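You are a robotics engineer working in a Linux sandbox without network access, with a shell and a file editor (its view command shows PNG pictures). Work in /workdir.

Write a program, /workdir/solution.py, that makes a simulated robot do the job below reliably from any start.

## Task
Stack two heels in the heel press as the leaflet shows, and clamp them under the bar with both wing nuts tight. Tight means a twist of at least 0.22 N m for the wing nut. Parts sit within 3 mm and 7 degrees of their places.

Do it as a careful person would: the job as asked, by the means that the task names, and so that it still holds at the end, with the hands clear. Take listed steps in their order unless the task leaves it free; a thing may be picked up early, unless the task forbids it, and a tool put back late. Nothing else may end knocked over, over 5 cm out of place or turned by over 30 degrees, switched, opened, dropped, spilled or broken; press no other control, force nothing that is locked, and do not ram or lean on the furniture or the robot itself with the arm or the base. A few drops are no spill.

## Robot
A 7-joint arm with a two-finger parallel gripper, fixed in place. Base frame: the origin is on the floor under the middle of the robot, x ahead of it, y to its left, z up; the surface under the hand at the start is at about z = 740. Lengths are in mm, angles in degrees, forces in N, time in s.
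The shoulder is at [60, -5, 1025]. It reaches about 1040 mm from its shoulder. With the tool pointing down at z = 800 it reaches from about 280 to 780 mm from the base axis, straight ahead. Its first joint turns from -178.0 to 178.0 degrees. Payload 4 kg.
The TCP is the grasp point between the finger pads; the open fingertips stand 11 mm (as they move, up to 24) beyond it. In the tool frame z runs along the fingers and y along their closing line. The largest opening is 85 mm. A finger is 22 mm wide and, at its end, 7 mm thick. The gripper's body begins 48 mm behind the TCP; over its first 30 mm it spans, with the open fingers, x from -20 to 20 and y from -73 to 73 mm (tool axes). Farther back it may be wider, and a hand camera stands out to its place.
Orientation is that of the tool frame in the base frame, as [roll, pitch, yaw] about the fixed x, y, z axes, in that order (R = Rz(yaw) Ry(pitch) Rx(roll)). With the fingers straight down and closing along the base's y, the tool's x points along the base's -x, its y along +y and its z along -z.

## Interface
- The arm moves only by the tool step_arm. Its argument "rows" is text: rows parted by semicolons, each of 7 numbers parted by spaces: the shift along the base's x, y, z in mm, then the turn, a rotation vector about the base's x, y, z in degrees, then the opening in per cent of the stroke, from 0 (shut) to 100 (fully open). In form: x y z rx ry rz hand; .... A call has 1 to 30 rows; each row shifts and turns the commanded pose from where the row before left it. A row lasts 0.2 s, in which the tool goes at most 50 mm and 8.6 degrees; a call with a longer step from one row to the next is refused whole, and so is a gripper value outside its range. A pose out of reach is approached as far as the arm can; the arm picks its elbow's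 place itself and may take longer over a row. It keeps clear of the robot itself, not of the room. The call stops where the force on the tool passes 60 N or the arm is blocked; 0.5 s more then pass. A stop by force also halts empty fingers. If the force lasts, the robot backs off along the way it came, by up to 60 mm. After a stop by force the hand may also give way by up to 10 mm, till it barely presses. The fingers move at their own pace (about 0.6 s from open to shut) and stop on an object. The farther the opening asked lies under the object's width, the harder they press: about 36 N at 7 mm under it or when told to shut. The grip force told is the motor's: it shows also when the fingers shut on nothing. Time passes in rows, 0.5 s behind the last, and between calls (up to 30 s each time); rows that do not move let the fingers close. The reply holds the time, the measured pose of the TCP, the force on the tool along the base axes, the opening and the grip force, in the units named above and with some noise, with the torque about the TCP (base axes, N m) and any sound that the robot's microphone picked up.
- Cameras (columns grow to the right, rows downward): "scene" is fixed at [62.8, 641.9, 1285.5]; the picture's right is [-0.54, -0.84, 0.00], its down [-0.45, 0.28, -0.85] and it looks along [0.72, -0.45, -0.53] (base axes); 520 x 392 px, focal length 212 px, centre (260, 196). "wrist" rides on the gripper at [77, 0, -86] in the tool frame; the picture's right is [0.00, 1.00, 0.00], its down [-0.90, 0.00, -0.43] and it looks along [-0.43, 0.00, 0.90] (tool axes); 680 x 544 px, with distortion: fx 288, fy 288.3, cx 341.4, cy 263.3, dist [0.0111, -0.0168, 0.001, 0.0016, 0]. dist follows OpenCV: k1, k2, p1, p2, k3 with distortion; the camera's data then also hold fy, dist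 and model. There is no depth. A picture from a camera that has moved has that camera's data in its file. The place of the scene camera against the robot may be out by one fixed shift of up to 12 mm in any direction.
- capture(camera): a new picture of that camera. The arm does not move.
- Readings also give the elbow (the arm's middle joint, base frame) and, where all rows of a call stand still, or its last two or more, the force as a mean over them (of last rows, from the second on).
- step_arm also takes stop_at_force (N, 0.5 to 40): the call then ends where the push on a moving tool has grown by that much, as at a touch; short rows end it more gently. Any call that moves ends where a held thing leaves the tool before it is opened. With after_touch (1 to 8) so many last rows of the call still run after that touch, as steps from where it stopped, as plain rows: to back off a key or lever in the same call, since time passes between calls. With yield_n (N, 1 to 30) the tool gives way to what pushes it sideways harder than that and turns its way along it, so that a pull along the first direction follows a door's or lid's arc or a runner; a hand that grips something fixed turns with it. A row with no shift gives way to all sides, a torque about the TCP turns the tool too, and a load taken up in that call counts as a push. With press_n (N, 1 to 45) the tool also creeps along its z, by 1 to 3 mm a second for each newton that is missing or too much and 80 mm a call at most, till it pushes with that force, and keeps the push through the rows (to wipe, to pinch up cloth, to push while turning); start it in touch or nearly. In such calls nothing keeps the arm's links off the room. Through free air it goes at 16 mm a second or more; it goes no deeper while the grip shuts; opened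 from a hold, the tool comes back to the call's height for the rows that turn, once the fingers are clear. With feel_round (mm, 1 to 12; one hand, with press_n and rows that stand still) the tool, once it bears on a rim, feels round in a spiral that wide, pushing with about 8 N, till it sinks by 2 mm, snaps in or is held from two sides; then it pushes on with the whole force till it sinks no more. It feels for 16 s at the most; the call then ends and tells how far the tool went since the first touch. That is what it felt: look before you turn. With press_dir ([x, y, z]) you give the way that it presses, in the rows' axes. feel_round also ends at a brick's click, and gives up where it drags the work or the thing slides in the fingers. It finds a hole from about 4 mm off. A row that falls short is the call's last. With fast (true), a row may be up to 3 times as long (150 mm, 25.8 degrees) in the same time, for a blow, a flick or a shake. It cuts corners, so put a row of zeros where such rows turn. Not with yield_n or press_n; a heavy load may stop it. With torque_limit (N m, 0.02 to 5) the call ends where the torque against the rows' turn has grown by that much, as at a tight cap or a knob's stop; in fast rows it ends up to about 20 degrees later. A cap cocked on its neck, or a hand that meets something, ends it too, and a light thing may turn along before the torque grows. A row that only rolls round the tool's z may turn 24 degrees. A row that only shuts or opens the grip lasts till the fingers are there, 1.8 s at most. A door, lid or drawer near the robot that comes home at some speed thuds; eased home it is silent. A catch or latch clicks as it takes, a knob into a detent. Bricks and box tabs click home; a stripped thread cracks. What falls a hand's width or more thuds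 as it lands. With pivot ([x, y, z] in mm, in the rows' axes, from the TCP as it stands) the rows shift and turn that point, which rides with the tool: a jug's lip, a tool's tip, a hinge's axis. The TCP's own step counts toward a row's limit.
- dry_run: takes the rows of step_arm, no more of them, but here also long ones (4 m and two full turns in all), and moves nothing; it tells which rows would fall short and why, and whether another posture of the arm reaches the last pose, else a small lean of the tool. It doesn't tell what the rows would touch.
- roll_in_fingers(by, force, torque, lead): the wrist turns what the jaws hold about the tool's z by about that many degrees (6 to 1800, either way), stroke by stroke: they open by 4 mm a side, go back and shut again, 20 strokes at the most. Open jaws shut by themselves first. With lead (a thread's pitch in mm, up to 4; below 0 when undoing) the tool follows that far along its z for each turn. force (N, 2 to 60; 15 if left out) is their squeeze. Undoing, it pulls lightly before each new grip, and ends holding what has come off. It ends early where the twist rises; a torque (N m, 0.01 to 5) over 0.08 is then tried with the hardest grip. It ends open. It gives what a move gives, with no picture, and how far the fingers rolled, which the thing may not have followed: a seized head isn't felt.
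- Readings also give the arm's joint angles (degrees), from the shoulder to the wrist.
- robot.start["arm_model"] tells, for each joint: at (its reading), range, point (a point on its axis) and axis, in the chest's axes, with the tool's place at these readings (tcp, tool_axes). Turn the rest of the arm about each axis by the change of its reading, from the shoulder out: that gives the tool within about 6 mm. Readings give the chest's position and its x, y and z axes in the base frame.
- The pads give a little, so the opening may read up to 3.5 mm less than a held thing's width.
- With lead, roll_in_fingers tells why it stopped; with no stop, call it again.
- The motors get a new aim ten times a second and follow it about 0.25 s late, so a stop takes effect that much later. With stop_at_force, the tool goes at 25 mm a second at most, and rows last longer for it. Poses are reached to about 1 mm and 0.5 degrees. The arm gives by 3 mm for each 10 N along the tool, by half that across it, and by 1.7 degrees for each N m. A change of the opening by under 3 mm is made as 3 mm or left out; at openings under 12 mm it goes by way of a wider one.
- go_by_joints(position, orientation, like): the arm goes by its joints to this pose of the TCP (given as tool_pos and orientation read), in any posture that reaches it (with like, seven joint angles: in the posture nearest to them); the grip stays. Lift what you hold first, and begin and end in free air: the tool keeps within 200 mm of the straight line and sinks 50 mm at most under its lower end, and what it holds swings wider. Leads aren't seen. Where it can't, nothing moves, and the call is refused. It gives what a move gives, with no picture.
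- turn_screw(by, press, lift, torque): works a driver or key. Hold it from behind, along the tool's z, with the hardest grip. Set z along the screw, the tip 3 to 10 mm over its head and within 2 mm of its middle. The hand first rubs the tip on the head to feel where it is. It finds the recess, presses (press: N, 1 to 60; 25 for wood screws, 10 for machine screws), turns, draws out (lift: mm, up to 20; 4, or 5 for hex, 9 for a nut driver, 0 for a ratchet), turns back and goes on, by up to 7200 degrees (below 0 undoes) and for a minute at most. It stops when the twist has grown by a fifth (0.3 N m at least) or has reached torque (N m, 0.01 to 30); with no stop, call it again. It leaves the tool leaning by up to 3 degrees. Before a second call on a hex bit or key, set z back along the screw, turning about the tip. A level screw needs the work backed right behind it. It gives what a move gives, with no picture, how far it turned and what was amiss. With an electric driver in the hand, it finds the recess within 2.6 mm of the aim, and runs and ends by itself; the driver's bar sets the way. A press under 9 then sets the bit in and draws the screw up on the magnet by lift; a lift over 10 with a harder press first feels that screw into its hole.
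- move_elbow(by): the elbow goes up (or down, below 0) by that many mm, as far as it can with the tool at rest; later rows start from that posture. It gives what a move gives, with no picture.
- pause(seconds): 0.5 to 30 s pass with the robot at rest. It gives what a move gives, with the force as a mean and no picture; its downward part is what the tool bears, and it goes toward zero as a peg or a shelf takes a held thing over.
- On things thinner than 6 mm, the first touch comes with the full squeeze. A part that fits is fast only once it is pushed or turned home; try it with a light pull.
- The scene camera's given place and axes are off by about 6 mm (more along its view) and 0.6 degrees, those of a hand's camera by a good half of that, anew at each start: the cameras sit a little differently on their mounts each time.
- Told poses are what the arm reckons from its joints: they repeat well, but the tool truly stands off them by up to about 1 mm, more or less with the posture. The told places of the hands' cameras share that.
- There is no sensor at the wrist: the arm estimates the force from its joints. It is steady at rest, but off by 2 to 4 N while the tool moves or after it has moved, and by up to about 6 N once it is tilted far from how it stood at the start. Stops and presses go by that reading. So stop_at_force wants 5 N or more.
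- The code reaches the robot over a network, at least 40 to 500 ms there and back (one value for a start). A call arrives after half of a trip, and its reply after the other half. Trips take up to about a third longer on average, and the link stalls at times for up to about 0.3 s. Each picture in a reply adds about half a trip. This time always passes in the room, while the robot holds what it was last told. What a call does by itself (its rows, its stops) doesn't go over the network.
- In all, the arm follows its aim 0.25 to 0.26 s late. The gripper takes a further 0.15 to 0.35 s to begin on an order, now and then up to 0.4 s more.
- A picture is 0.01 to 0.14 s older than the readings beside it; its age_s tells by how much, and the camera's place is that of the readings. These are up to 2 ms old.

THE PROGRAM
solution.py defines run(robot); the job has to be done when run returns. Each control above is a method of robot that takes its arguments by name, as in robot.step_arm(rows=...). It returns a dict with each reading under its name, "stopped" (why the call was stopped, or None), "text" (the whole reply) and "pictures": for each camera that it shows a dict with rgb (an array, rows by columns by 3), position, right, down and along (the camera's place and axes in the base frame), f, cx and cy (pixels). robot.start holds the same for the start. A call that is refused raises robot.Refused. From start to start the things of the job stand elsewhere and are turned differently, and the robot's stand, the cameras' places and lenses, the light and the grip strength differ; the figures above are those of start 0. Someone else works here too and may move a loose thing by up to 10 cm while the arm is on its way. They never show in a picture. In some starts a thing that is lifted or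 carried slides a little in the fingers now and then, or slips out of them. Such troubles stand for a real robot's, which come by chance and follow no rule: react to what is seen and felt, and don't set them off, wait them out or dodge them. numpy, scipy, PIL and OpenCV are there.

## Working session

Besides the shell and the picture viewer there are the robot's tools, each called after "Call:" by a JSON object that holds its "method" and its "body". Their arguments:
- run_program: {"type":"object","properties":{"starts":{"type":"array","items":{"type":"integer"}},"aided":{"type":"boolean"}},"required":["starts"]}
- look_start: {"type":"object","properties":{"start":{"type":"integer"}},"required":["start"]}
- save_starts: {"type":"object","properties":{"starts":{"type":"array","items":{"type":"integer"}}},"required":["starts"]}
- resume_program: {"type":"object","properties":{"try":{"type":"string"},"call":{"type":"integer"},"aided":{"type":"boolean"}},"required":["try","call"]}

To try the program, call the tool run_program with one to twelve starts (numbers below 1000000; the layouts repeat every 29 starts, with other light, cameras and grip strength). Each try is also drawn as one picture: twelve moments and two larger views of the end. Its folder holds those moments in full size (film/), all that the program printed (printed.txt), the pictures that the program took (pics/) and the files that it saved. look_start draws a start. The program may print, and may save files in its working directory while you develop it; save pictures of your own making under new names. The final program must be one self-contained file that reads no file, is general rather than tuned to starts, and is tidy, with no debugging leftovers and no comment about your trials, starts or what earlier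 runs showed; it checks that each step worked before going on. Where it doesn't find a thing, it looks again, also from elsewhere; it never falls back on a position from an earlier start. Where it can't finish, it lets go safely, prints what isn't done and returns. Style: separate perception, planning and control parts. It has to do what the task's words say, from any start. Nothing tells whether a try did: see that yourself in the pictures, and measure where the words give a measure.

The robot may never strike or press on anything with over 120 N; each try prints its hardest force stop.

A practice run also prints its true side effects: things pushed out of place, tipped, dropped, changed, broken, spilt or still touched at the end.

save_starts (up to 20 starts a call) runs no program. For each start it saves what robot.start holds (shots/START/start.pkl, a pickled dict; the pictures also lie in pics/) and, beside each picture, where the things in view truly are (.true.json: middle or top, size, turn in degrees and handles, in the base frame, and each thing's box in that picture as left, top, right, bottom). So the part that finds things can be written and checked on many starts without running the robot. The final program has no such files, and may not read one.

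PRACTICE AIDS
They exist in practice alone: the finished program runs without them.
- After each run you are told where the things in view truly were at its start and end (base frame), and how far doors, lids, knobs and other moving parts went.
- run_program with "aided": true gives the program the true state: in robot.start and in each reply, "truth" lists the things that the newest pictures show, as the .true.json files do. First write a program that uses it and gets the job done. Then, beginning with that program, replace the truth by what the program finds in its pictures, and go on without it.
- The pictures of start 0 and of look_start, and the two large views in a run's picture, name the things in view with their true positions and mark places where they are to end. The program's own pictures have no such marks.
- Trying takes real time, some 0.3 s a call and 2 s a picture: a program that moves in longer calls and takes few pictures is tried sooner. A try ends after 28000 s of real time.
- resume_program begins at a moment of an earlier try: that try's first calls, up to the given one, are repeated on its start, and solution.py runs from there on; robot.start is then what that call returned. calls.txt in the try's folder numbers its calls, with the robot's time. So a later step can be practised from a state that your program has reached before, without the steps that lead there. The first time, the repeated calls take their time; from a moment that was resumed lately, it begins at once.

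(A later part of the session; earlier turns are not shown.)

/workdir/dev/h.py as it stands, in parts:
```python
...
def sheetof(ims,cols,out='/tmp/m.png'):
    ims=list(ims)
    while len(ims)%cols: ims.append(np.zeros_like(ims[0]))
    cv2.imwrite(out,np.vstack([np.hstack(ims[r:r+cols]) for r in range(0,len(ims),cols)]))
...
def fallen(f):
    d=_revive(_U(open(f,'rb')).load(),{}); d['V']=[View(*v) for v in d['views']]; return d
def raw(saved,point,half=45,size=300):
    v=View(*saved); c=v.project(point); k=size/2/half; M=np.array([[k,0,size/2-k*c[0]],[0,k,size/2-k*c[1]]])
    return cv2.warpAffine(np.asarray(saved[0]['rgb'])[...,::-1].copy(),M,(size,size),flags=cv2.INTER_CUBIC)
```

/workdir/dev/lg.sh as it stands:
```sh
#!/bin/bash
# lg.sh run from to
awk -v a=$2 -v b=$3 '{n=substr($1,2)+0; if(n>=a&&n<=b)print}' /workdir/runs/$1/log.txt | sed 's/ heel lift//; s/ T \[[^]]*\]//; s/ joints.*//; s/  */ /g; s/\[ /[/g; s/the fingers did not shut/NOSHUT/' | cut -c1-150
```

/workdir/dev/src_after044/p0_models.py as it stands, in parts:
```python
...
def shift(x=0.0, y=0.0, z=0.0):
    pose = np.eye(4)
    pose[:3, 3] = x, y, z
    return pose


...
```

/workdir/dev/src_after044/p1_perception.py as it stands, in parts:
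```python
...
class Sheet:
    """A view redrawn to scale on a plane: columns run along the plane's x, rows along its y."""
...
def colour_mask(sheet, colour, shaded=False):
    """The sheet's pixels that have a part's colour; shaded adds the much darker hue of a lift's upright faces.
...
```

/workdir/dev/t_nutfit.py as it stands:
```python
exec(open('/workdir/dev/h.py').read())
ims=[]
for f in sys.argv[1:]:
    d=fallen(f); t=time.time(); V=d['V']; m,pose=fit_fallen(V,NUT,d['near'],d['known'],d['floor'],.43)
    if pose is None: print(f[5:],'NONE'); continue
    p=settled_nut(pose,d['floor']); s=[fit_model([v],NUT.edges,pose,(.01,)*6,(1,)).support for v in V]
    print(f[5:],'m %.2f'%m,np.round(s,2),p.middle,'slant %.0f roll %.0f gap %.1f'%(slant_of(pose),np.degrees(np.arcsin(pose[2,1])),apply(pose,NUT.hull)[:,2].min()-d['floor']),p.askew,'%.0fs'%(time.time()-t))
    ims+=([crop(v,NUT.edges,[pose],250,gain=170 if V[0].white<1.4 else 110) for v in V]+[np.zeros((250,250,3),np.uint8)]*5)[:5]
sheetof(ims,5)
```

```bash
cd /workdir; cat src/p4_job.py
```

```text
# ======================================================================================
# The job
# ======================================================================================

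# Places to look down on, about the press.
OVERVIEW = ((0, 330), (0, -330), (110, 0))
SEARCH = ((0, 0), (-130, -200), (-130, 200), (120, 250), (-120, 450), (120, -250), (-120, -450))

# Tool poses for calibrating the camera: x, y and z about the press, heading and tilt.
CALIBRATION = ((-60, 0, 200, 0, 0), (-60, 0, 110, 0, 0), (-70, 0, 130, 0, 25),
               (-25, 30, 150, -80, 0), (-25, -30, 150, 80, 0), (-30, 0, 130, 135, 0))

# The twist (N m) at which a wing nut is left: well over the 0.22 asked for, since the arm reads it only roughly.
TIGHT_TORQUE = 0.65


@dataclass
class Load:
    """A part in the fingers: its pinch, its reckoned and its last seen pose in the tool frame, and its rest."""
    part: Part
    pinch: Pinch
    held: np.ndarray
    seen: np.ndarray
    rest: np.ndarray

    def tool_for(self, pose):
        return pose @ inverse(self.held)


class Job:
    """Finds the things, brings each part to its place and checks it there."""

    def __init__(self, robot):
        self.robot, self.arm = robot, Arm(robot)
        self.scene = self.load = None
        self.top_grain = 0.0

    # ---- Looking around ----

    def find_press(self):
        """Look where the first picture shows something like the press, then all along the bench."""
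        arm = self.arm
        first = View(self.robot.start["pictures"]["wrist"], arm.pose, arm.opening, arm.mount)
        places = [pose[:3, 3] for pose in plate_candidates(first)[:2]]
        places += [apply(level(*SHOULDER[:2], 0, angle), (560, 0, 0)) for angle in (0, 35, -35, 70, -70)]
        arm.move(at_height(arm.aim, max(arm.aim[2, 3], ROAMING_Z + 30)))
        for place in places:
            arm.swing_to(overlook(place))
            view = arm.look()
            for guess in plate_candidates(view)[:3]:
                fit = fit_press(view, guess)
                if fit.support > 0.6 and fit.seen > 0.7:
                    return fit.pose, view
        raise Trouble("the heel press was not found")

    def get_bearings(self):
        """Find the press, the leaflet and the parts, and calibrate the camera on the press."""
        arm = self.arm
        press, view = self.find_press()
        views, close = [view], []
        for x, y in OVERVIEW:
            arm.move(overlook(apply(press, (x, y, 0)), yaw_of(press)), 45)
            views.append(arm.look())
        for x, y, z, heading, tilt in CALIBRATION:
            pose = tool_pose(apply(press, (x, y, z)), yaw_of(press) + heading, tilt)
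            if reachable(pose, slack=14):
                arm.move(pose, 45)
                close.append(arm.look())
        arm.mount, press = calibrate(close, press)
        for view in views:
            view.remount(arm.mount)
        self.scene = Scene(press, find_leaflet(views, press))
        for view in views + close:
            self.note_parts(view)
        self.search(())
        for part in self.scene.loose:
            part.tracked = True
        return True

    def look_from(self, pose):
        """The view from a pose, or None if the hand cannot get there."""
        route = plan_route(self.scene, self.arm.aim, pose, self.arm.opening)
        if route is None:
            return None
        try:
            self.arm.travel(route)
        except Trouble as trouble:
            print(f"Trouble: {trouble}.")
            return None
        return self.arm.look()

    def note_parts(self, view):
        """Add the missing parts that a view shows lying free; returns the colours and places of those that do not."""
        scene, doubtful = self.scene, []

        def allowed(point):
            return scene.in_sight(view.eye, point, on_bench=True) and all(
                np.linalg.norm(point - part.middle) > 18 for part in scene.loose)

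        colours = {kind.colour for kind in scene.missing()}
        for part in find_parts(view, [kind for kind in KINDS if kind.colour in colours], allowed, scene.floor):
            if not scene.lies_free(part):
                doubtful.append((part.kind.colour, part.middle))
            elif part.kind in scene.missing():
                scene.add(part)
        return doubtful

    def check_parts(self, view, place):
        """Update the loose parts about a place that a view should show, and forget those that it does not."""
        scene = self.scene
        for part in list(scene.loose):
            if np.linalg.norm(part.middle[:2] - place[:2]) < 200 and view.sees(apply(part.pose, part.kind.hull)).all():
                pose = None if part.askew else find_again(view, part, scene.floor)
                if pose is None:
                    scene.loose.remove(part)
                else:
                    part.pose = pose

    def look_around(self, point):
        """Close views of a place from several sides."""
        return list(filter(None, map(self.look_from, viewpoints(self.scene, point))))

    def inspect(self, colour, point):
        """Look closely for a missing part of a colour, however it lies."""
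        scene = self.scene
        kinds = [kind for kind in scene.missing() if kind.colour == colour]
        views = self.look_around(point) if kinds else []
        part = find_fallen(views, kinds, point, scene.known, scene.floor) if len(views) > 1 else None
        if part is not None:
            scene.add(part)

    def search(self, points):
        """Look down on a first point, then on further ones and all over the bench until all parts are accounted for.

        If none is missing at first, something may have been moved. Last of all, the press is looked at closely.
        """
        scene, inspected = self.scene, []
        complete = not scene.missing()
        places = [apply(scene.press, (x, y, 0)) for x, y in SEARCH + OVERVIEW]
        for index, place in enumerate([*points, *places]):
            if not scene.missing() and (index or not points):
                return
            view = self.look_from(overlook(place))
            if view is None:
                continue
            if complete:
                self.check_parts(view, place)
            suspects = self.note_parts(view)
            for kind in scene.missing():
                marks = [point for point in stains(view, kind.colour, scene.known, scene.floor)
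                         if scene.in_sight(view.eye, point, on_bench=False)]
                marks.sort(key=lambda point: np.linalg.norm(point[:2] - place[:2]))
                if kind is BAR and index <= len(points):
                    marks = [place]
                suspects += [(kind.colour, point) for point in marks[:2]]
            for colour, point in suspects:
                if all(colour != other or np.linalg.norm(point[:2] - done[:2]) > 30 for other, done in inspected):
                    inspected.append((colour, point))
                    self.inspect(colour, point)
        for kind, side in STEPS:
            if kind in scene.missing():
                self.inspect(kind.colour, scene.place_of(kind, side)[:3, 3])

    # ---- Handling parts ----

    def go_over(self, goal):
        """Travel to above a tool pose."""
        arm, load = self.arm, self.load
        carried = None if load is None else apply(load.held, load.part.kind.hull)
        route = plan_route(self.scene, arm.aim, goal, arm.opening, carried)
        if route is None:
            raise Trouble("no clear way was found for the hand")
        arm.travel(route)

    def rise(self):
        arm = self.arm
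        if arm.aim[2, 3] < self.scene.travel_z - 5:
            first = between(arm.aim, raised(arm.aim, 5), 2.5)
            arm.travel(first + between(first[-1], at_height(arm.aim, self.scene.travel_z), 20))

    def right_wrist(self):
        """A wrist that has flipped over comes back when the elbow is raised with the hand stretched out."""
        heading = azimuth(self.scene.press[:3, 3])
        point = apply(level(*SHOULDER[:2], 0, heading), (580, 0, self.scene.travel_z + 70))
        self.go_over(tool_pose(point, heading, 55))
        self.arm.raise_elbow()
        self.arm.move(tool_pose(point, heading))

    def measure(self, grip):
        """Look closely at a resting part from above a grip, and also from other sides if that is not enough.

        One view is never enough for a nut, whose ways of resting look alike from above.
        """
        arm, scene, part = self.arm, self.scene, grip.part
        arm.work_fingers(grip.opening)
        self.go_over(hover_for(scene, grip.tool))
        view = arm.look()
        pose = None if part.kind is NUT else find_again(view, part, scene.floor)
        if pose is not None:
            part.pose = pose
            part.flipped = part.kind is TIP and is_flipped(view, part)
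        else:
            views, others = [view] + self.look_around(part.middle), [each for each in scene.known if each is not part]
            found = find_fallen(views, [part.kind], part.middle, others, scene.floor, expected=True)
            if found is None:
                scene.loose.remove(part)
                raise Trouble(f"the {part.kind.name} is not where it was seen")
            vars(part).update(vars(found))
        if part.kind in LIFTS and not part.askew:
            self.check_grain(view, part)

    def check_grain(self, view, part):
        """All lifts are laid out with the same grain on top; one that was lost and shows another has turned over."""
        grain = grain_of(view, part)
        part.flipped = not part.tracked and grains_differ(grain, self.top_grain)
        if not part.flipped:
            self.top_grain = self.top_grain + grain

    def take(self, grip):
        """Grip a part and lift it."""
        arm, scene, part, tool = self.arm, self.scene, grip.part, grip.tool
        arm.work_fingers(grip.opening)
        self.go_over(backed(tool, 20))
        arm.move(backed(tool, 20))
        if arm.feel(tool, 8) > 2.5:
            raise Trouble(f"the fingers met something beside the {part.kind.name}")
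        arm.work_fingers(0 if grip.pinch.rough else max(0, grip.pinch.width - 9))
        if not (1.5 if grip.pinch.rough else grip.pinch.width - 5) < arm.opening < grip.pinch.width + 3:
            raise Trouble(f"the fingers did not shut on the {part.kind.name} as they should")
        held = inverse(arm.pose) @ part.pose
        held = shift(y=-apply(held, grip.pinch.point)[1]) @ held
        self.load = Load(part, grip.pinch, held, held, grip.rest)
        scene.loose.remove(part)
        self.rise()

    def drag(self, grip):
        """Press the shut fingertips on a part, draw it along the bench and look where it has got to."""
        arm, part = self.arm, grip.part
        arm.work_fingers(0)
        self.go_over(grip.tool)
        arm.move(raised(grip.tool, 15))
        if not 0.5 < arm.feel(raised(grip.tool, -10), 6, 1.0) < 20:
            raise Trouble(f"the fingertips did not come down on the {part.kind.name}")
        arm.lean(-4.5)
        arm.feel(shift(*grip.way) @ arm.aim, 15, 3.0)
        self.rise()
        self.scene.loose.remove(part)
        self.search([part.middle + grip.way])

    def see_load(self):
        """Check that the part has not slid in the fingers; returns whether it was made out there.

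        A heel's layer was measured better on the bench than it can be in the hand.
        """
        load, view = self.load, self.arm.look()
        fit = fit_held(view, load.part.kind, view.tool @ load.held, load.pinch)
        seen, pinch = inverse(view.tool) @ fit.pose, shift(*load.pinch.point)
        moves = [difference(before @ pinch, seen @ pinch) for before in (load.held, load.seen)]
        if any(np.linalg.norm(move[:3]) > 2.4 or np.linalg.norm(move[3:]) > 4 for move in moves):
            load.held = shift(z=3) @ load.held
            raise Trouble(f"the {load.part.kind.name} has slid in the fingers")
        if fit.support > 0.6:
            load.seen = seen
            load.held = load.held if load.part.kind in LAYERS else seen
        return fit.support > 0.45

    def carry_over(self, place):
        """Bring the held part over a place; returns the tool's pose for putting it there."""
        self.go_over(self.load.tool_for(place))
        if not self.see_load():
            raise Trouble(f"the {self.load.part.kind.name} was not made out in the fingers")
        return self.load.tool_for(place)

    def let_go(self, opening):
        """Open the fingers and draw them back."""
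        arm, self.load = self.arm, None
        arm.work_fingers(opening)
        if abs(arm.aim[2, 1]) > 0.2:
            arm.move(backed(arm.aim, 30), 5)
        self.rise()

    def lower_load(self, pose):
        """Bring the held part down on the bench; returns whether it met nothing on the way.

        In a rough pinch, it may hang lower than it lay.
        """
        tool, sag = self.load.tool_for(pose), 18 * self.load.pinch.rough
        self.go_over(tool)
        self.arm.move(raised(tool, 22 + sag))
        return self.arm.feel(raised(tool, -6), 6, 1.5) < 12 + sag

    def set_down(self):
        """Set the held part down at a free spot of the bench; if it drops over there, look how it has come to lie.

        Where there is no such spot, it goes back to where it came from.
        """
        scene, load, taken = self.scene, self.load, []
        for _ in range(3):
            plan = plan_set_down(scene, load.part, load.held, load.pinch.width, load.rest, taken)
            if plan is None:
                break
            pose, opening = plan
            if self.lower_load(pose):
                self.let_go(opening)
                part = replace(load.part, pose=pose)
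                if part.askew or load.pinch.rough or (part.kind is not NUT and slant_of(pose) > 1):
                    self.search([part.middle])
                else:
                    scene.add(part)
                return
            taken.append(pose[:3, 3])
            self.rise()
        self.lower_load(load.part.pose)
        self.let_go(load.pinch.width + 6)
        raise Trouble(f"no free spot was found for the {load.part.kind.name}")

    def seat(self, place):
        """Lower the held part over the pins or studs into its place, and check it there."""
        arm, scene, load = self.arm, self.scene, self.load
        kind = load.part.kind
        if kind is BAR:
            place = min((place, place @ turn(z=180)), key=lambda pose: strain(load.tool_for(pose)))
        entry = scene.press[2, 3] + (STUD_HEIGHT if kind is BAR else PIN_HEIGHT) - place[2, 3]
        for aside in (0, 1.3, -1.3):
            tool = self.carry_over(place) @ shift(aside)
            arm.move(raised(tool, entry + 5))
            if arm.feel(raised(tool, -6), 10, 2.0) - 6 < 2.3:
                break
            self.rise()
        else:
            raise Trouble(f"the {kind.name} did not go down into its place")
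        self.let_go(load.pinch.width + 10)
        if not self.note_placed(kind, place):
            raise Trouble(f"the {kind.name} is not seen in its place")

    def note_placed(self, kind, place):
        """Whether the camera shows a flat part in its place; if so, it counts as placed."""
        part = Part(kind, place)
        fit = fit_stacked(self.arm.look(), part)
        there = fit.support > 0.6 and fit.seen > 0.4 and distance(fit.pose, place) < 3
        if there:
            self.scene.placed.append(part)
        return there

    # ---- The wing nuts ----

    def start_nut(self, stud):
        """Set the held nut on a stud, give it half a turn and try it with a light pull."""
        arm, load = self.arm, self.load
        place = min((stud @ turn(z=yaw) for yaw in range(0, 360, 5)),
                    key=lambda pose: abs(twist_of(load.tool_for(pose)) - 50))
        for _ in range(3):
            tool = self.carry_over(place)
            arm.move(raised(tool, 5))
            arm.feel(raised(tool, -8), 6, 0.7)
            arm.lean(-3.5)
            arm.twist([screwed(arm.aim, stud, angle) for angle in np.linspace(7.5, 180, 24)], 0.45)
            height = arm.pose[2, 3]
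            arm.lean(6.5)
            if arm.pose[2, 3] - height < 1.0:
                arm.lean(height - arm.aim[2, 3])
                pose = level(*stud[:2, 3], stud[2, 3] - CAUGHT_DEPTH, yaw_of(arm.pose @ load.held))
                self.scene.placed.append(Part(NUT, pose))
                self.load = None
                arm.work_fingers(NUT.SPAN + 12)
                self.rise()
                return
            self.rise()
        raise Trouble("the wing nut did not catch on its stud")

    def grip_hub(self, nut):
        """Take a nut on its stud by the hub, coming round clockwise so that the wrist's friction is taken up."""
        arm, tool = self.arm, hub_grip(nut.pose)
        lead_in = screwed(tool, nut.pose, -5)
        arm.work_fingers(NUT.SPAN + 12)
        if distance(arm.aim, tool) > 10:
            self.rise()
            self.go_over(lead_in)
            arm.move(raised(lead_in, 20))
            if arm.feel(lead_in, 8) > 2.5:
                raise Trouble("the fingers met something beside a wing nut")
            arm.move(tool)
        else:
            back = twist_of(lead_in) - twist_of(arm.aim)
            arm.travel(between(arm.aim, lead_in, laps=round((back - wrap(back)) / 360)) + [tool])
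        arm.work_fingers(2 * NUT.RADIUS - 9)
        if not -4 < arm.opening - 2 * NUT.RADIUS < 6:
            nut.pose = nut.pose @ turn(z=-50)
            raise Trouble("the fingers did not shut on a wing nut's hub")
        return tool

    def turn_nut(self, nut, angle, pace, slip=0.0):
        """Screw a nut down by one stroke, at so many degrees a row; returns whether it came up tight.

        A stiff nut lags behind the fingers, so it is reckoned to have turned less by the slip.
        """
        arm, tool = self.arm, self.grip_hub(nut)
        angles = np.arange(pace, min(angle, twist_of(tool) + 140) + 0.1, pace)
        tight = arm.twist([screwed(tool, nut.pose, each) for each in angles], TIGHT_TORQUE)
        turned = (yaw_of(tool) - yaw_of(arm.pose) + 90) % 360 - 90
        nut.pose = screwed(nut.pose, nut.pose, turned - slip)
        arm.work_fingers(NUT.SPAN + 12)
        return tight

    def tighten(self):
        """Run both nuts down near the bar and tighten them by turns, so that it stays level; then try each again."""
        nuts = [part for part in reversed(self.scene.placed) if part.kind is NUT]
        bar_top = self.scene.place_of(BAR, 0)[2, 3] + BAR.thickness
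        for nut in nuts:
            while nut.pose[2, 3] > bar_top + 0.3:
                if self.turn_nut(nut, 180, 7.5):
                    break
        for _ in range(2):
            slack = nuts[::-1]
            for _ in range(20):
                slack = [nut for nut in slack if not self.turn_nut(nut, 90, 3.0, slip=10)]
            if slack:
                raise Trouble("a wing nut turns without getting tight")
        if any(nut.pose[2, 3] > bar_top + 0.8 for nut in nuts):
            raise Trouble("a wing nut has stuck above the bar")
        return True

    # ---- The steps ----

    def advance(self, kind, side):
        """Bring a part of a kind one move nearer to its place; returns whether it is there."""
        scene, place = self.scene, self.scene.place_of(kind, side)
        if self.arm.wrist_flipped:
            self.right_wrist()
        grip, family = next_grip(scene, kind)
        scene.failures.append(grip.manner)
        if not grip.part.askew:
            part = grip.part
            self.measure(grip)
            scene.failures.pop()
            grip, family = next_grip(scene, kind)
            if grip.part is not part:
                return False
            scene.failures.append(grip.manner)
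        if family is dragging_grips:
            self.drag(grip)
            return False
        self.take(grip)
        onward = family is onward_grips and not grip.part.wrong_way_up
        if onward:
            self.see_load()
            (self.start_nut if kind is NUT else self.seat)(place)
        else:
            self.set_down()
        scene.failures.clear()
        return onward

    def get_clear(self):
        """Lift the hand clear of everything and put down what it still holds."""
        arm = self.arm
        arm.settle()
        if not arm.holds_something:
            self.load = None
        if self.load is None:
            arm.work_fingers(min(STROKE, max(arm.asked, arm.opening + 8)))
        self.rise()
        if self.load is not None:
            self.set_down()

    def recover(self):
        """Get clear and look again where the trouble was."""
        if self.scene is not None:
            places = [self.arm.pose[:3, 3].copy()] + ([] if self.load is None else [self.load.part.middle])
            self.get_clear()
            self.search(places)

    def persist(self, step, tries):
        """Repeat a step until it reports that it is done; recover after each trouble, unless it just keeps coming."""
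        troubles = []
        for _ in range(tries):
            try:
                if troubles:
                    self.recover()
                if step():
                    return
                troubles.clear()
            except (Trouble, ValueError, cv2.error) as trouble:
                print(f"Trouble: {trouble}.")
                troubles.append(str(trouble))
                if troubles[-4:] == troubles[-1:] * 4:
                    break
        raise Trouble("the step could not be done")

    def do(self):
        """Work through the job; returns the names of the steps that are not done."""
        steps = [("find the press and the parts", self.get_bearings, 3)]
        steps += [(f"fit the {kind.name}" + ("" if kind is BAR else (" on the left", " on the right")[side]),
                   functools.partial(self.advance, kind, side), 14) for kind, side in STEPS]
        steps += [("tighten the wing nuts", self.tighten, 5)]
        for index, (_, step, tries) in enumerate(steps):
            try:
                self.persist(step, tries)
            except Trouble:
                return [name for name, _, _ in steps[index:]]
        return []

    def withdraw(self):
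        """Leave the hand empty and high above the bench."""
        if self.scene is not None:
            self.get_clear()
            self.go_over(overlook(self.scene.press[:3, 3]))


def run(robot):
    job = Job(robot)
    left = job.do()
    try:
        job.withdraw()
    except Trouble as trouble:
        print(f"Trouble: {trouble}.")
    print(f"Not done: {'; '.join(left)}." if left else "Both heels are clamped, and both wing nuts are tight.")
```

```bash
cd /workdir; cat src/p2_planning.py
```

```text
# ======================================================================================
# Planning
# ======================================================================================

UPPER_ARM, FOREARM, WRIST_TO_TCP = 420.8, 314.4, 309.5
ROAMING_Z = 1080.0
HOPELESS = 30.0  # The doubt of a grip that cannot do what it is meant for.


def arm_demands(tool):
    """What a tool pose asks of the arm with its elbow up: stretch, joints 1, 2 and 4, the wrist's bend and twist."""
    wrist = apply(tool, (0, 0, -WRIST_TO_TCP)) - SHOULDER
    span = np.linalg.norm(wrist)
    q1 = np.degrees(np.arctan2(wrist[1], wrist[0]))
    q4 = np.arccos(np.clip((span ** 2 - UPPER_ARM ** 2 - FOREARM ** 2) / (2 * UPPER_ARM * FOREARM), -1, 1))
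    q2 = np.degrees(np.arccos(wrist[2] / span) - np.arcsin(np.clip(FOREARM * np.sin(q4) / span, -1, 1)))
    forearm = (turn(z=q1) @ turn(y=q2 + np.degrees(q4)))[:3, 2]
    bend = np.degrees(np.arccos(np.clip(forearm @ tool[:3, 2], -1, 1)))
    return span, q1, q2, np.degrees(q4), bend, wrap(yaw_of(tool @ DOWN) - q1)


def twist_of(tool):
    return arm_demands(tool)[5]


def reachable(tool, slack=0.0):
    span, *_, bend, twist = arm_demands(tool)
    return 295 - slack < span < UPPER_ARM + FOREARM - 14 + slack and bend < 102 + slack and abs(twist) < 150 + slack


def strain(tool):
    """How far a pose is from the arm's easiest: about 1 for a quarter turn of the wrist."""
    span, *_, bend, twist = arm_demands(tool)
    return (twist / 90) ** 2 + (max(0, bend - 60) / 30) ** 2 + (max(0, span - 680) / 40) ** 2


def posture(tool):
    """Joint angles, with the elbow up, for a pose in which the fingers point about downward."""
    _, q1, q2, q4, bend, twist = arm_demands(tool)
    return [q1, q2, 0.0, q4, 0.0, bend, twist]


def between(start, goal, stride=35.0, swing=7.5, laps=0):
    """Poses along a straight line, the last being the goal; laps adds whole turns about the vertical."""
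    yaw = wrap(yaw_of(goal) - yaw_of(start)) + 360 * laps
    lean = difference(start, turn(z=-yaw) @ goal)[3:]
    count = max(1, int(np.ceil(max(distance(start, goal) / stride, (abs(yaw) + np.linalg.norm(lean)) / swing))))
    poses = []
    for share in np.arange(1, count + 1) / count:
        pose = turn(z=share * yaw) @ turn(*(share * lean)) @ start
        pose[:3, 3] = (1 - share) * start[:3, 3] + share * goal[:3, 3]
        poses.append(pose)
    return poses


def azimuth(point):
    return float(np.degrees(np.arctan2(point[1] - SHOULDER[1], point[0] - SHOULDER[0])))


def overlook(point, heading=None, height=ROAMING_Z):
    """A high pose in reach from which the camera looks down on a place on the bench."""
    outward = azimuth(point)
    heading = outward if heading is None else heading
    for back in range(0, 900, 15):
        pose = level(point[0], point[1], 0, outward) @ shift(x=-back)
        pose = tool_pose(apply(level(*pose[:3, 3], heading), (-70, 0, height)), heading, 18)
        if reachable(pose):
            return pose
    return tool_pose(apply(level(*SHOULDER[:2], 0, outward), (450, 0, ROAMING_Z)), outward, 18)


def press_points():
    posts = [((STUD_X, y, 0), 4.0, STUD_HEIGHT) for y in STUD_PLACES]
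    posts += [((0, y + hole, 0), 2.0, PIN_HEIGHT) for y in HEEL_PLACES for hole in PIN_HOLES]
    grid = np.meshgrid(*(np.linspace(-half, half, int(half // 3)) for half in PLATE[1]), 0)
    top = np.stack(grid, -1).reshape(-1, 3)
    walls = [along_polygon(PLATE, 6.0)[0] - (0, 0, z) for z in np.linspace(0, PLATE_HEIGHT, 4)]
    return np.concatenate([top, *walls] + [circle(foot, radius, 6)[0] + (0, 0, z) for foot, radius, height in posts
                                           for z in np.linspace(0, height, 12)])


def leaflet_points():
    half, depth, height = LEAFLET
    along, across = (grid.ravel() for grid in np.meshgrid(np.linspace(0, 2, 39), np.linspace(-half, half, 29)))
    return np.c_[along * depth, across, height * (1 - abs(along - 1))]


class Scene:
    """What is known of the bench: the press, the leaflet, the parts, and points that the bench is known to bear."""

    def __init__(self, press, leaflet):
        self.press, self.leaflet = press, leaflet
        self.floor = press[2, 3] - PLATE_HEIGHT
        self.loose, self.placed, self.failures = [], [], []
        self.footing = apply(press, np.c_[PLATE, np.zeros(4)])[:, :2]
        self.fixed = [(apply(press, press_points()), 0.0)]
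        if leaflet is not None:
            self.fixed.append((apply(leaflet, leaflet_points()), 8.0))

    def add(self, part):
        self.loose.append(part)
        self.footing = np.r_[self.footing, [part.middle[:2]]]

    @property
    def known(self):
        return self.loose + self.placed

    @property
    def travel_z(self):
        """The height at which the TCP passes over the studs, and over a nut that is on one."""
        return self.press[2, 3] + STUD_HEIGHT + 45 + 13 * any(part.kind is NUT for part in self.placed)

    def missing(self):
        """The kinds of which not all parts are accounted for."""
        known = [part.kind for part in self.known]
        return [kind for kind in KINDS if known.count(kind) < sum(step[0] is kind for step in STEPS)]

    def in_sight(self, eye, point, on_bench):
        """Whether a point is on the job's stretch of the bench and not behind the leaflet.

        For a point on the bench itself, neither the press nor what is in it may be in the way.
        """
        x, y, _ = apply(inverse(self.press), point)
        ray = point + np.linspace(0, 1, 80)[:, None] * (eye - point)
        hidden = (np.abs(apply(inverse(self.press), ray)) < (*PLATE[1], 30)).all(1)
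        hidden |= mismatch(ray, [self.press[:3, 3]] + [part.middle for part in self.placed]) < 22
        hidden &= on_bench
        if self.leaflet is not None:
            depth, across, z = apply(inverse(self.leaflet), ray).T
            hidden |= (abs(across) < LEAFLET[0]) & (z < LEAFLET[2] * (1 - abs(depth / LEAFLET[1] - 1)))
        return abs(y) < 570 and abs(x) < 380 and not hidden.any()

    def inland(self, point):
        """How far a point lies inside the stretch that the bench is known to bear."""
        return cv2.pointPolygonTest(cv2.convexHull(np.float32(self.footing)), np.float32(point[:2]).tolist(), True)

    def lies_free(self, part):
        """Whether a part is so far from other things that it cannot be leaning on them."""
        points = self.obstacles([part])
        return mismatch(apply(part.pose, part.kind.hull)[:, :2], points[points[:, 2] < self.floor + 25, :2]).min() > 3.5

    def fences(self):
        """Other people's things may stand to the left and right of the job's; the hand keeps out of there."""
        across = apply(inverse(self.press), np.c_[self.footing, np.zeros(len(self.footing))])[:, 1]
        grid = np.meshgrid(np.arange(-300, 301, 15), (min(across.min(), -400) - 100, max(across.max(), 400) + 100),
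                           np.arange(0, 181, 15))
        return apply(self.press, np.stack(grid, -1).reshape(-1, 3))

    def obstacles(self, without=()):
        """Points on things, each with the room to leave around it."""
        groups = self.fixed + [(self.fences(), 8.0)]
        groups += [(apply(part.pose, part.kind.shell), 0.0) for part in self.known if part not in without]
        return np.concatenate([np.c_[points, np.full(len(points), room)] for points, room in groups])

    def place_of(self, kind, side):
        """Where a part is to end, on the left (0) or the right (1) of the press."""
        if kind is NUT:
            return self.press @ shift(STUD_X, STUD_PLACES[side], STUD_HEIGHT)
        height = sum(layer.thickness for layer in LAYERS[:KINDS.index(kind)])
        return self.press @ (shift(STUD_X, 0, height) if kind is BAR else shift(0, HEEL_PLACES[side], height))


def clearance(tool, opening, obstacles, floor):
    """The least gap between the hand and things, less the room due; only the fingers' ends may come close."""
    boxes = hand_boxes(round(opening))
    room = np.where(boxes[:, 1, 2] > fingertip_z(round(opening)) - 10, 0.0, 4.0)
    drop = np.minimum(boxes[:, 0] * tool[2, :3], boxes[:, 1] * tool[2, :3]).sum(1)
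    heights = tool[2, 3] + drop - floor
    least = (heights - room)[(room > 0) | (heights < -1)].min()
    local = apply(inverse(tool), obstacles[:, :3])
    near = (np.abs(local[:, 0] - 25) < 115) & (np.abs(local[:, 1]) < 130) & (local[:, 2] < 60)
    if near.any():
        gaps = np.maximum(boxes[:, 0] - local[near, None], local[near, None] - boxes[:, 1]).clip(0)
        least = min(least, (np.linalg.norm(gaps, axis=2) - room - obstacles[near, 3:]).min())
    return least


@dataclass
class Grip:
    """The tool's pose for taking a part, how doubtful that grip is, and the opening to come down with.

    The rest is the attitude in which the part can be set down on the bench again; the way is for a drag.
    """
    part: Part
    pinch: Pinch
    tilt: float
    tool: np.ndarray
    doubt: float
    rest: np.ndarray
    opening: float = STROKE
    way: tuple = (0, 0, 0)

    @property
    def held(self):
        return inverse(self.tool) @ self.part.pose

    @property
    def manner(self):
        return self.part.kind, self.pinch, self.tilt


def grip_on(part, pinch, tilt, floor):
    """The grip whose pads cover a pinch, with their lowest corner just off the floor.

    At a lying nut the corner goes right down, close under the wing tips; other pinches of it lie midway across the
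    pads. Where one wing lies on the floor, only nearly upright fingers catch its tip.
    """
    point = apply(part.pose, pinch.point)
    height = point[2] - floor - (-0.5 if part.lying else 6.0 if part.kind is NUT else 0.9)
    sine, cosine = np.sin(np.radians(abs(tilt))), np.cos(np.radians(tilt))
    if not part.lying:
        inset = max(5.0, 11 - abs(tilt) / 5)
    else:
        inset = height / (sine + cosine) if pinch.fits_press else height / max(2 * sine, height / 11)
    depth = (height - inset * sine) / cosine
    tool = tool_pose(point, yaw_of(part.pose @ pinch.jaws), tilt)
    tool = tool @ shift(np.sign(tilt) * (11 - inset), 0, depth - fingertip_z(pinch.width))
    rest = inverse(level(*part.pose[:2, 3], floor, yaw_of(part.pose))) @ part.pose if part.lying else np.eye(4)
    misses = part.lying and abs(part.pose[2, 1]) > 0.2 and abs(tilt) > 12 and not pinch.rough
    return Grip(part, pinch, tilt, tool, pinch.doubt + abs(tilt) / 7 + HOPELESS * misses, rest)


def room_at(scene, obstacles, tool, width):
    """The widest useful opening with which the hand can come down to a pose, and the gap left; or None."""
    if not (reachable(tool) and reachable(at_height(tool, scene.travel_z))):
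        return None
    best = None
    for play in (7.0, 4.5, 2.5):
        wide = min(width + 2 * play, STROKE)
        gap = min(clearance(backed(tool, up), opening, obstacles, scene.floor)
                  for up, opening in ((0, wide), (0, width), (12, wide), (40, wide)))
        if gap > 1.2 and (best is None or min(gap, play) > best[1]):
            best = wide, min(gap, play)
        if gap > play:
            break
    return best


# The ways in which the hand can lean when it sets a part down.
ATTITUDES = np.array([turn(x=roll) @ tool_pose((0, 0, 0), 0, tilt)
                      for roll in (0, 40, -40) for tilt in range(-54, 63, 2)])


def righted(grip):
    """A grip with the rest that brings its part nearest to the right way up, as far as the hand can lean.

    A part that is let go with some lean drops the rest of the way; if the lean is too great, the doubt is too.
    """
    part, poses = grip.part, ATTITUDES @ grip.held
    leans = np.array([part.lean(pose) for pose in poses])
    for index in np.argsort(leans + 25 * np.abs(ATTITUDES[:, 2, 1]) + 3 * ATTITUDES[:, 2, 2]):
        height = -apply(poses[index], part.kind.hull)[:, 2].min()
        tool = raised(ATTITUDES[index], height)
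        if min(clearance(tool, grip.pinch.width + play, np.zeros((0, 4)), 0) for play in (0, 14)) > 5:
            share = leans[index] / (39 if part.kind is NUT else 62 if part.kind is BAR else 77)
            doubt = grip.doubt + 10 * share ** 2 + HOPELESS * (share > 1)
            return replace(grip, rest=raised(poses[index], height), doubt=doubt)
    return replace(grip, doubt=np.inf)


def onward_grips(scene, part):
    """Grips with which a part can go straight to the press; if it is the wrong way up, those that can right it."""
    if not part.wrong_way_up:
        return [grip_on(part, pinch, tilt, scene.floor) for pinch in part.kind.pinches if pinch.fits_press
                for tilt in ((0,) if part.kind is NUT else (0, 10))]
    tilts = (-30, -20, -10, 0, 20, 28, 35, 45, 55) if part.lying else (52, 58)
    grips = [righted(grip_on(part, pinch, tilt, scene.floor)) for pinch in part.kind.pinches[:4] for tilt in tilts]
    return [grip for grip in grips if grip.doubt < HOPELESS]


def deepest_grips(scene, part, pinches):
    """Grips on a part in any attitude: for each pinch that is not too steep, each tilt and each offset, the deepest.

    The fingers can also take a nut's wings level, if they reach down to the lower one.
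    """
    own = np.c_[apply(part.pose, part.kind.hull), np.zeros(len(part.kind.hull))]
    obstacles = scene.obstacles([part])
    obstacles = obstacles[np.linalg.norm(obstacles[:, :3] - part.middle, axis=1) < 330]
    rest = shift(*-part.pose[:2, 3], -own[:, 2].min()) @ part.pose
    for pinch, tilt, aside in itertools.product(pinches, (0, 15, -15, 30, -30, 45), (0, 4, -4, 8, -8)):
        jaws = part.pose @ pinch.jaws
        slope = np.degrees(np.arcsin(jaws[2, 1]))
        ways = [(slope, depth) for depth in (9, 7, 5, 3.8, 2) if abs(slope) < 45]
        if part.kind is NUT and 1 < abs(slope) < 25:
            ways.append((0, 7))
        for roll, depth in ways:
            tool = level(*jaws[:3, 3], yaw_of(jaws)) @ turn(x=roll) @ tool_pose((0, 0, 0), 0, tilt)
            tool = tool @ shift(aside, 0, depth - fingertip_z(pinch.width))
            if (clearance(tool, pinch.width + 5, obstacles, scene.floor) > 1.2
                    and clearance(tool, pinch.width + 12, own, 0) > 1.2):
                doubt = pinch.doubt + (abs(tilt) + abs(slope)) / 10 + max(0, 5 - depth) + abs(aside) / 3
                yield Grip(part, pinch, tilt, tool, doubt, rest)
                break


def askew_grips(scene, part):
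    """Grips with which a fallen part can be put on the bench."""
    return [righted(grip) for grip in deepest_grips(scene, part, part.kind.fallen_pinches)]


def rough_grips(scene, part):
    """Level grips across a whole part, in any direction; it turns in the fingers as they shut."""
    pinches = []
    for line in circle((0, 0, 0), 1, 24)[1] @ part.pose[:3, :3]:
        along = (part.kind.hull - part.kind.middle) @ line
        point = part.kind.middle + line * (along.max() + along.min()) / 2
        yaw, roll = np.degrees([np.arctan2(-line[0], line[1]), np.arcsin(line[2])])
        pinches.append(Pinch(tuple(point), yaw, np.ptp(along), np.ptp(along) / 8, roll=roll, rough=True))
    return list(deepest_grips(scene, part, [pinch for pinch in pinches if pinch.width < STROKE - 12]))


def ways_out(scene, part):
    """Straight ways along which a part meets nothing and gets more room, each with its gain; the best first.

    If there are ways that surely end where it can be gripped, only a few of those are given.
    """
    obstacles, hull = scene.obstacles([part]), apply(part.pose, part.kind.hull)
    beside = (obstacles[:, 2] > hull[:, 2].min() + 2) & (obstacles[:, 2] < hull[:, 2].max() + 10)
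    tree, lengths, ways = cKDTree(obstacles[beside, :2]), np.arange(0, 81, 5), []
    for direction in circle((0, 0, 0), 1, 24)[1]:
        gaps = np.array([tree.query(hull[:, :2] + length * direction[:2])[0].min() for length in lengths])
        inland = np.array([scene.inland(part.middle + length * direction) for length in lengths])
        free = np.cumprod((gaps > np.minimum(gaps[0] + lengths / 10, 6) - 1.5) & (inland > -30))
        gains = np.minimum(gaps, 70) - gaps[0] + 0.6 * np.minimum(inland, 0) - lengths / 10
        ways += [(gains[index], lengths[index] * direction) for index in (4, 7, 11, 16) if free[index]]
    ways.sort(key=lambda way: -way[0])

    def handy(way):
        return not part.askew and all(
            best_grip(scene, shifting_grips(scene, replace(part, pose=shift(*(share * way[1])) @ part.pose)), [part])
            for share in (0.75, 1))

    return list(itertools.islice(filter(handy, ways), 4)) or [way for way in ways if way[0] > 4]


def dragging_grips(scene, part):
    """Poses in which the shut fingertips press on a part's top, to draw it out to where it has more room."""
    obstacles, ways, grips = scene.obstacles([part]), ways_out(scene, part), []
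    points, (x, y, _) = apply(part.pose, part.kind.shell), apply(part.pose, part.kind.core)
    point = x, y, points[np.linalg.norm(points[:, :2] - (x, y), axis=1) < 16, 2].max()
    for heading, tilt in itertools.product(range(0, 360, 15), (0, 15, -15, 30, 45)):
        tool = tool_pose(point, azimuth(point) + heading, tilt) @ shift(11 * np.sign(tilt), 0, -fingertip_z(0))
        for gain, way in ways if room_at(scene, obstacles, tool, 0) else ():
            if all(room_at(scene, obstacles, shift(*(share * way)) @ tool, 0) for share in (0.3, 0.6, 1)):
                doubt = abs(tilt) / 3 - gain / 5
                grips.append(Grip(part, Pinch((0, 0, 0), 0, 0), tilt, tool, doubt, part.pose, way=way))
                break
    return grips


def shifting_grips(scene, part):
    """All grips with which a part can be moved to another place on the bench."""
    pinches = part.kind.pinches + (NUT.lying_pinches if part.lying else [])
    return [grip_on(part, pinch, tilt, scene.floor) for pinch in pinches for tilt in pinch.tilts]


def best_grip(scene, grips, without=()):
    """Of some grips on one part, the surest one that has room and has not failed twice; or None."""
    best, best_score = None, -np.inf
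    obstacles = scene.obstacles([*(grip.part for grip in grips), *without])
    for grip in grips:
        room, failures = room_at(scene, obstacles, grip.tool, grip.pinch.width), scene.failures.count(grip.manner)
        if room is not None and failures < 2 and reachable(hover_for(scene, grip.tool)):
            score = room[1] - grip.doubt - strain(grip.tool) - 3 * failures
            if score > best_score:
                best, best_score, grip.opening = grip, score, room[0]
    return best


def free_spots(scene, part):
    """Points on the bench among the job's things, the roomiest and handiest first, with the room around each."""
    x, y = (grid.ravel() for grid in np.meshgrid(np.arange(-260, 161, 20), np.arange(-440, 441, 20)))
    spots = apply(at_height(scene.press, scene.floor), np.c_[x, y, 0 * x])
    inside = np.array([scene.inland(spot) for spot in spots])
    room = cKDTree(scene.obstacles([part])[:, :2]).query(spots[:, :2])[0]
    reach = np.linalg.norm(spots[:, :2] - SHOULDER[:2], axis=1)
    usable = (inside > 0) & (room > 40) & (reach > 360) & (reach < 690)
    score = np.minimum(room, 80) + np.minimum(inside, 40) - abs(reach - 520) / 8
    score -= np.linalg.norm(spots - part.middle, axis=1) / 25
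    return spots[usable][np.argsort(-score[usable])]


def onward_effort(scene, part, pose):
    """How hard it would be to take a part on toward the press after it is let go in a pose; infinite without room."""
    there = Part(part.kind, pose)
    if part.kind is not NUT:
        flat = resting(part.kind, np.eye(4), there.middle, yaw_of(pose), scene.floor)
        there = Part(part.kind, flat, flipped=part.lean(pose) > 90)
    plain = [grip for grip in onward_grips(scene, there) if there.wrong_way_up or grip.tilt == 0]
    grip = best_grip(scene, plain, [part])
    return strain(grip.tool) + grip.doubt if grip and grip.opening > grip.pinch.width + 8 else np.inf


def plan_set_down(scene, part, held, width, rest, avoid=()):
    """Where to set a held part down, resting in a given way; if that can be foreseen, so that it can go on from there.

    Returns the part's pose and the opening for letting go, or None.
    """
    obstacles = scene.obstacles([part])
    tree = cKDTree(obstacles[:, :2])
    spots = [spot for spot in free_spots(scene, part)[:150]
             if all(np.linalg.norm(spot[:2] - point[:2]) > 110 for point in avoid)]
    topples = part.askew and Part(part.kind, rest).lying
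    for choosy, spot in itertools.product((False,) if topples else (True, False), spots):
        options = []
        for yaw in azimuth(spot) + np.arange(0, 360, 30):
            pose = resting(part.kind, rest, spot, yaw, scene.floor)
            tool = pose @ inverse(held)
            if reachable(tool) and tree.query(apply(pose, part.kind.hull)[:, :2])[0].min() > 15:
                room = room_at(scene, obstacles, raised(tool, 2), width)
                if room and room[1] > 4:
                    options.append((strain(tool) + (onward_effort(scene, part, pose) if choosy else 0), pose, room[0]))
        effort, *plan = min(options, key=lambda option: option[0], default=(np.inf,))
        if effort < np.inf:
            return plan
    return None


def viewpoints(scene, point):
    """Up to four poses from which the camera sees a place closely and from different sides."""
    frame, obstacles = level(point[0], point[1], scene.travel_z + 60, azimuth(point)), scene.obstacles()
    pairs = ((-40, 95, 18), (-180, -70, 18), (50, -80, 0), (-40, -160, 0), (-250, -110, 30), (130, -60, -10))
    poses = [frame @ tool_pose((x, side * y, 0), 0, tilt) for x, y, tilt in pairs for side in (1, -1)]
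    return [pose for pose in poses if reachable(pose) and clearance(pose, STROKE, obstacles, scene.floor) > 5][:4]


def hover_for(scene, tool):
    """A pose at travel height from which the camera has a clear view of what a grip aims at."""
    return at_height(tool @ shift(z=-110), scene.travel_z)


def plan_route(scene, start, goal, opening, load=None):
    """Poses that lead at travel height, or else higher, to above a goal, clear of things and within the joints' ranges.

    The load holds points of what is carried, in the tool frame.
    """
    obstacles = scene.obstacles()
    obstacles = obstacles[obstacles[:, 2] > scene.floor + 30]
    tree = cKDTree(obstacles[:, :3])

    def passable(poses):
        if not all(reachable(pose, slack=10) for pose in poses):
            return False
        return all(clearance(pose, opening, obstacles, scene.floor) > 0
                   and (load is None or tree.query(apply(pose, load))[0].min() > 6)
                   for a, b in zip(poses, poses[1:]) for pose in between(a, b, 12))

    def eased(pose, inward, upright):
        point = pose[:3, 3] - apply(turn(z=azimuth(pose[:3, 3])), (inward, 0, 0))
        return tool_pose(point, yaw_of(pose @ DOWN)) if upright else shift(*(point - pose[:3, 3])) @ pose

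    # Turning while tilted would flip the wrist, so the hand straightens up for the way.
    tilted = min(slant_of(start), slant_of(goal)) < 163 and np.linalg.norm(difference(start, goal)[3:]) > 20
    ways = sorted(itertools.product((0, 60, 130, 200), (0, 60, 130, 200), (1,) if tilted else (0, 1)), key=sum)
    for extra, (ins, outs, upright), bulge, laps in itertools.product((0, 50), ways, (False, True), (0, 1, -1)):
        first, last = (at_height(pose, max(pose[2, 3], scene.travel_z + extra)) for pose in (start, goal))
        a, b = eased(first, ins, upright), eased(last, outs, upright)
        middle = between(a, b, laps=laps)
        if bulge:
            middle = [on_arc(pose, a, b, (index + 1) / len(middle)) for index, pose in enumerate(middle)]
        poses = between(first, a) + middle + between(b, last)
        if passable(poses):
            return between(start, first) + poses
    return None


def on_arc(pose, start, goal, share):
    """A pose of a straight way, pushed out so that its distance from the shoulder changes evenly."""
    radii = [np.linalg.norm(each[:2, 3] - SHOULDER[:2]) for each in (pose, start, goal)]
    outward = (1 - share) * radii[1] + share * radii[2] - radii[0]
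    return shift(*apply(turn(z=azimuth(pose[:3, 3])), (outward, 0, 0))) @ pose


def screwed(pose, nut, angle):
    """A pose after it has followed a nut down its thread by an angle."""
    return shift(*nut[:2, 3], -LEAD * angle / 360) @ turn(z=-angle) @ shift(*-nut[:2, 3]) @ pose


def hub_grip(nut):
    """The tool's pose for turning a nut: the pads take its hub, and their edges drive the wings.

    Of the two such poses, it is the one that leaves the wrist more travel for screwing down.
    """
    point = apply(nut, (0, 0, NUT.LENGTH / 2 + fingertip_z(2 * NUT.RADIUS)))
    return max((tool_pose(point, yaw_of(nut) + yaw) for yaw in (90, -90)), key=lambda pose: wrap(twist_of(pose) + 45))


def moving_grips(scene, part):
    return (askew_grips if part.askew else shifting_grips)(scene, part)


def in_the_way(scene, part):
    """The loose parts that leave no room for the grip which a part would otherwise offer."""
    others = [other for other in scene.loose if other is not part]
    grip = best_grip(scene, moving_grips(scene, part), others)
    return [other for other in others if grip is not None and not room_at(
        scene, scene.obstacles([part] + [each for each in others if each is not other]), grip.tool, grip.pinch.width)]


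def next_grip(scene, kind):
    """The grip that brings the job on, and the family that it is of.

    What has fallen is put on the bench first. A part that cannot go to the press as it lies is moved to a handier
    place. If there is no room for that either, what is in the way is moved; or else the part is dragged out, or
    gripped roughly.
    """
    if all(part.kind is not kind for part in scene.loose):
        raise Trouble(f"no {kind.name} was found")
    fallen = sorted((part for part in scene.loose if part.askew), key=lambda part: -part.middle[2])
    parts = fallen or sorted((part for part in scene.loose if part.kind is kind), key=lambda part: part.wrong_way_up)
    choices = itertools.chain(((part, onward_grips) for part in parts if not part.askew),
                              ((part, moving_grips) for part in parts),
                              ((other, moving_grips) for part in parts for other in in_the_way(scene, part)),
                              ((part, family) for family in (dragging_grips, rough_grips) for part in parts))
    for part, family in choices:
        grip = best_grip(scene, family(scene, part))
        if grip is not None:
            return grip, family
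    raise Trouble(f"the fingers have no room at the {kind.name}")
```

```bash
cd /workdir; cat src/p3_control.py; python3 dev/t_nutfit.py runs/045_start164/fits/{449,469,481,496,511}_fallen.pk
```

```text
# ======================================================================================
# Control
# ======================================================================================

class Arm:
    """Moves the tool through poses, works the fingers and takes pictures."""

    def __init__(self, robot):
        self.robot = robot
        self.mount = np.eye(4)
        self._read(robot.start)
        self.tool_from_camera = inverse(told_camera(robot.start["pictures"]["wrist"])) @ self.pose
        self.asked = min(self.opening, STROKE)
        self._lose_aim()

    def _read(self, reply):
        self.reply = reply
        self.pose = shift(*reply["tool_pos"])
        self.pose[:3, :3] = Rotation.from_euler("xyz", reply["orientation"], degrees=True).as_matrix()
        self.opening = float(reply["gripper_width"])
        self.joints = np.array(reply["joint angles"], float)

    def _call(self, control, **arguments):
        try:
            self._read(control(**arguments))
        except self.robot.Refused as refusal:
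            self._lose_aim()
            raise Trouble(f"the robot refused a move ({refusal})") from refusal

    def _lose_aim(self):
        """The commanded pose is not told; after a stop it is estimated anew from where the tool rests."""
        self.aim, self.landings = self.pose.copy(), 1

    def _send(self, poses, **options):
        """One call of step_arm; returns why it stopped, or None. The robot takes shifts in tenths of a mm."""
        rows = []
        for pose in poses:
            row = difference(self.aim, pose)
            row = np.r_[row[:3].round(1), row[3:].round(2)]
            self.aim = stepped(self.aim, row)
            rows.append(" ".join(f"{value:.2f}" for value in (*row, np.clip(100 * self.asked / STROKE, 0, 100))))
        self._call(self.robot.step_arm, rows=";".join(rows), **options)
        if self.reply["stopped"]:
            self._lose_aim()
        return self.reply["stopped"]

    def travel(self, poses):
        """Go through poses in free air and come to rest."""
        poses = poses + poses[-1:] * 2
        for first in range(0, len(poses), 30):
            stopped = self._send(poses[first:first + 30])
            error = difference(self.aim, self.pose)
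            if stopped or np.linalg.norm(error[:3]) > 6 or np.linalg.norm(error[3:]) > 3:
                self._lose_aim()
                raise Trouble(f"the arm did not get through ({stopped or 'it fell short'})")
        self.landings += 1
        self.aim = stepped(self.aim, error / min(self.landings, 12))

    def move(self, goal, stride=35.0):
        self.travel(between(self.aim, goal, stride))

    def feel(self, goal, force, stride=2.5):
        """Go slowly straight to a pose, ending early at a touch; returns how far short the tool stayed."""
        poses = between(self.aim, goal, stride)
        for first in range(0, len(poses), 30):
            if self._send(poses[first:first + 30], stop_at_force=force):
                break
        return self.pose[2, 3] - goal[2, 3]

    def work_fingers(self, opening):
        if abs(opening - self.asked) > 0.5:
            self.asked = opening
            self._send([self.aim])

    def settle(self):
        """Stand still till the fingers have come to rest."""
        self._send([self.aim] * 4)

    def twist(self, poses, torque):
        """Turn through up to 30 poses, until the torque has grown by an amount; returns whether it did."""
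        stopped = self._send(poses, torque_limit=torque)
        if stopped and "torque" not in stopped:
            raise Trouble(f"the wrist did not get round ({stopped})")
        return bool(stopped)

    def lean(self, by):
        """Shift the commanded pose up or down while the tool is held fast, so that it pulls or pushes."""
        self._send([raised(self.aim, by)] * 3)

    def raise_elbow(self):
        self._call(self.robot.move_elbow, by=400)
        self._lose_aim()

    @property
    def holds_something(self):
        return self.opening > self.asked + 3.5

    @property
    def wrist_flipped(self):
        return self.joints[5] < 0 and slant_of(self.pose) > 160

    def swing_to(self, goal):
        """Go by joints, high above the bench, into the posture with the elbow up; failing that, go straight."""
        angles = Rotation.from_matrix(goal[:3, :3]).as_euler("xyz", degrees=True)
        try:
            self._call(self.robot.go_by_joints, position=goal[:3, 3].tolist(), orientation=angles.tolist(),
                       like=[float(q) for q in posture(goal)])
            self._lose_aim()
        except Trouble:
            self.move(goal)

    def look(self):
        picture = self.robot.capture(camera="wrist")["pictures"]["wrist"]
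        return View(picture, told_camera(picture) @ self.tool_from_camera, self.opening, self.mount)
045_start164/fits/449_fallen.pk m 1.20 [0.84 0.41 0.59 0.77 0.63] [487.95 391.63 748.66] slant 90 roll -2 gap -0.2 False 10s
045_start164/fits/469_fallen.pk NONE
045_start164/fits/481_fallen.pk NONE
045_start164/fits/496_fallen.pk NONE
045_start164/fits/511_fallen.pk NONE
```

```bash
cd /workdir; cat > /tmp/a.py <<'E'
exec(open('/workdir/dev/h.py').read())
ims=[]
for n in (469,481):
    d=fallen(f'runs/045_start164/fits/{n}_fallen.pk'); print(d['near'],d['floor'],[v.white for v in d['V']],[v.eye for v in d['V']])
    ims+=([raw(v,np.array([475,318,751.]),45,300) for v in d['views']]+[np.zeros((300,300,3),np.uint8)]*5)[:5]
    for v in d['V']:
        s=Sheet(v,shift(475,318,749),45,45,0.3); m=colour_mask(Sheet(v,shift(475,318,749),45,45,1.25),'brass')
        ims.append(cv2.cvtColor(cv2.resize(np.uint8(m)*255,(300,300),interpolation=0),cv2.COLOR_GRAY2BGR))
sheetof(ims,5)
E
python3 /tmp/a.py; dev/lg.sh 045_start164 445 480
```

```text
[475.53 318.31 752.28] 740.19437189826 [np.float32(1.3783784), np.float32(1.4912281), np.float32(1.3934426), np.float32(1.3636364), np.float32(1.6139241)] [array([505.65, 388.47, 963.54]), array([ 422.65,  398.56, 1042.33]), array([ 536.95,  247.66, 1042.92]), array([ 411.24,  182.56, 1042.43]), array([ 326.15,  293.26, 1042.42])]
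[321.62 340.49 760.19] 740.19437189826 [np.float32(1.2944162), np.float32(1.4088398), np.float32(1.4088398), np.float32(1.440678)] [array([ 249.16,  403.48, 1042.12]), array([ 399.76,  287.98, 1042.33]), array([ 460.9 ,  392.38, 1022.75]), array([ 333.8 ,  489.67, 1023.14])]
[449] inspect wing nut [488. 391. 749.] 5 (array([487.95, 391.63, 748.66]), 'slant 90', '', '')
[449] take wing nut [487.95 391.63 748.66] slant 90 tilt -20 roll 0 pinch 0 42.0 open 56.0
[452] stop_a=8 pos [493.5, 390.8, 764.5] F [-3.1, -1.0, 1.7] w 54.5 
[454] set down slant 8 tool slant 62
[457] stop_a=6 pos [469.7, 304.4, 760.0] F [-2.3, -2.4, 2.0] w 41.6 stopped in row 18: touch
[459] === advance wing nut 1 clock 1103.9 real 1312
[469] inspect wing nut [476. 318. 752.] 5 None
[469] TROUBLE in advance the wing nut is not where it was seen
[469] RECOVER 56.8 56.0 False
[471] search [[290. 265. 938.]] missing ['wing nut']
```

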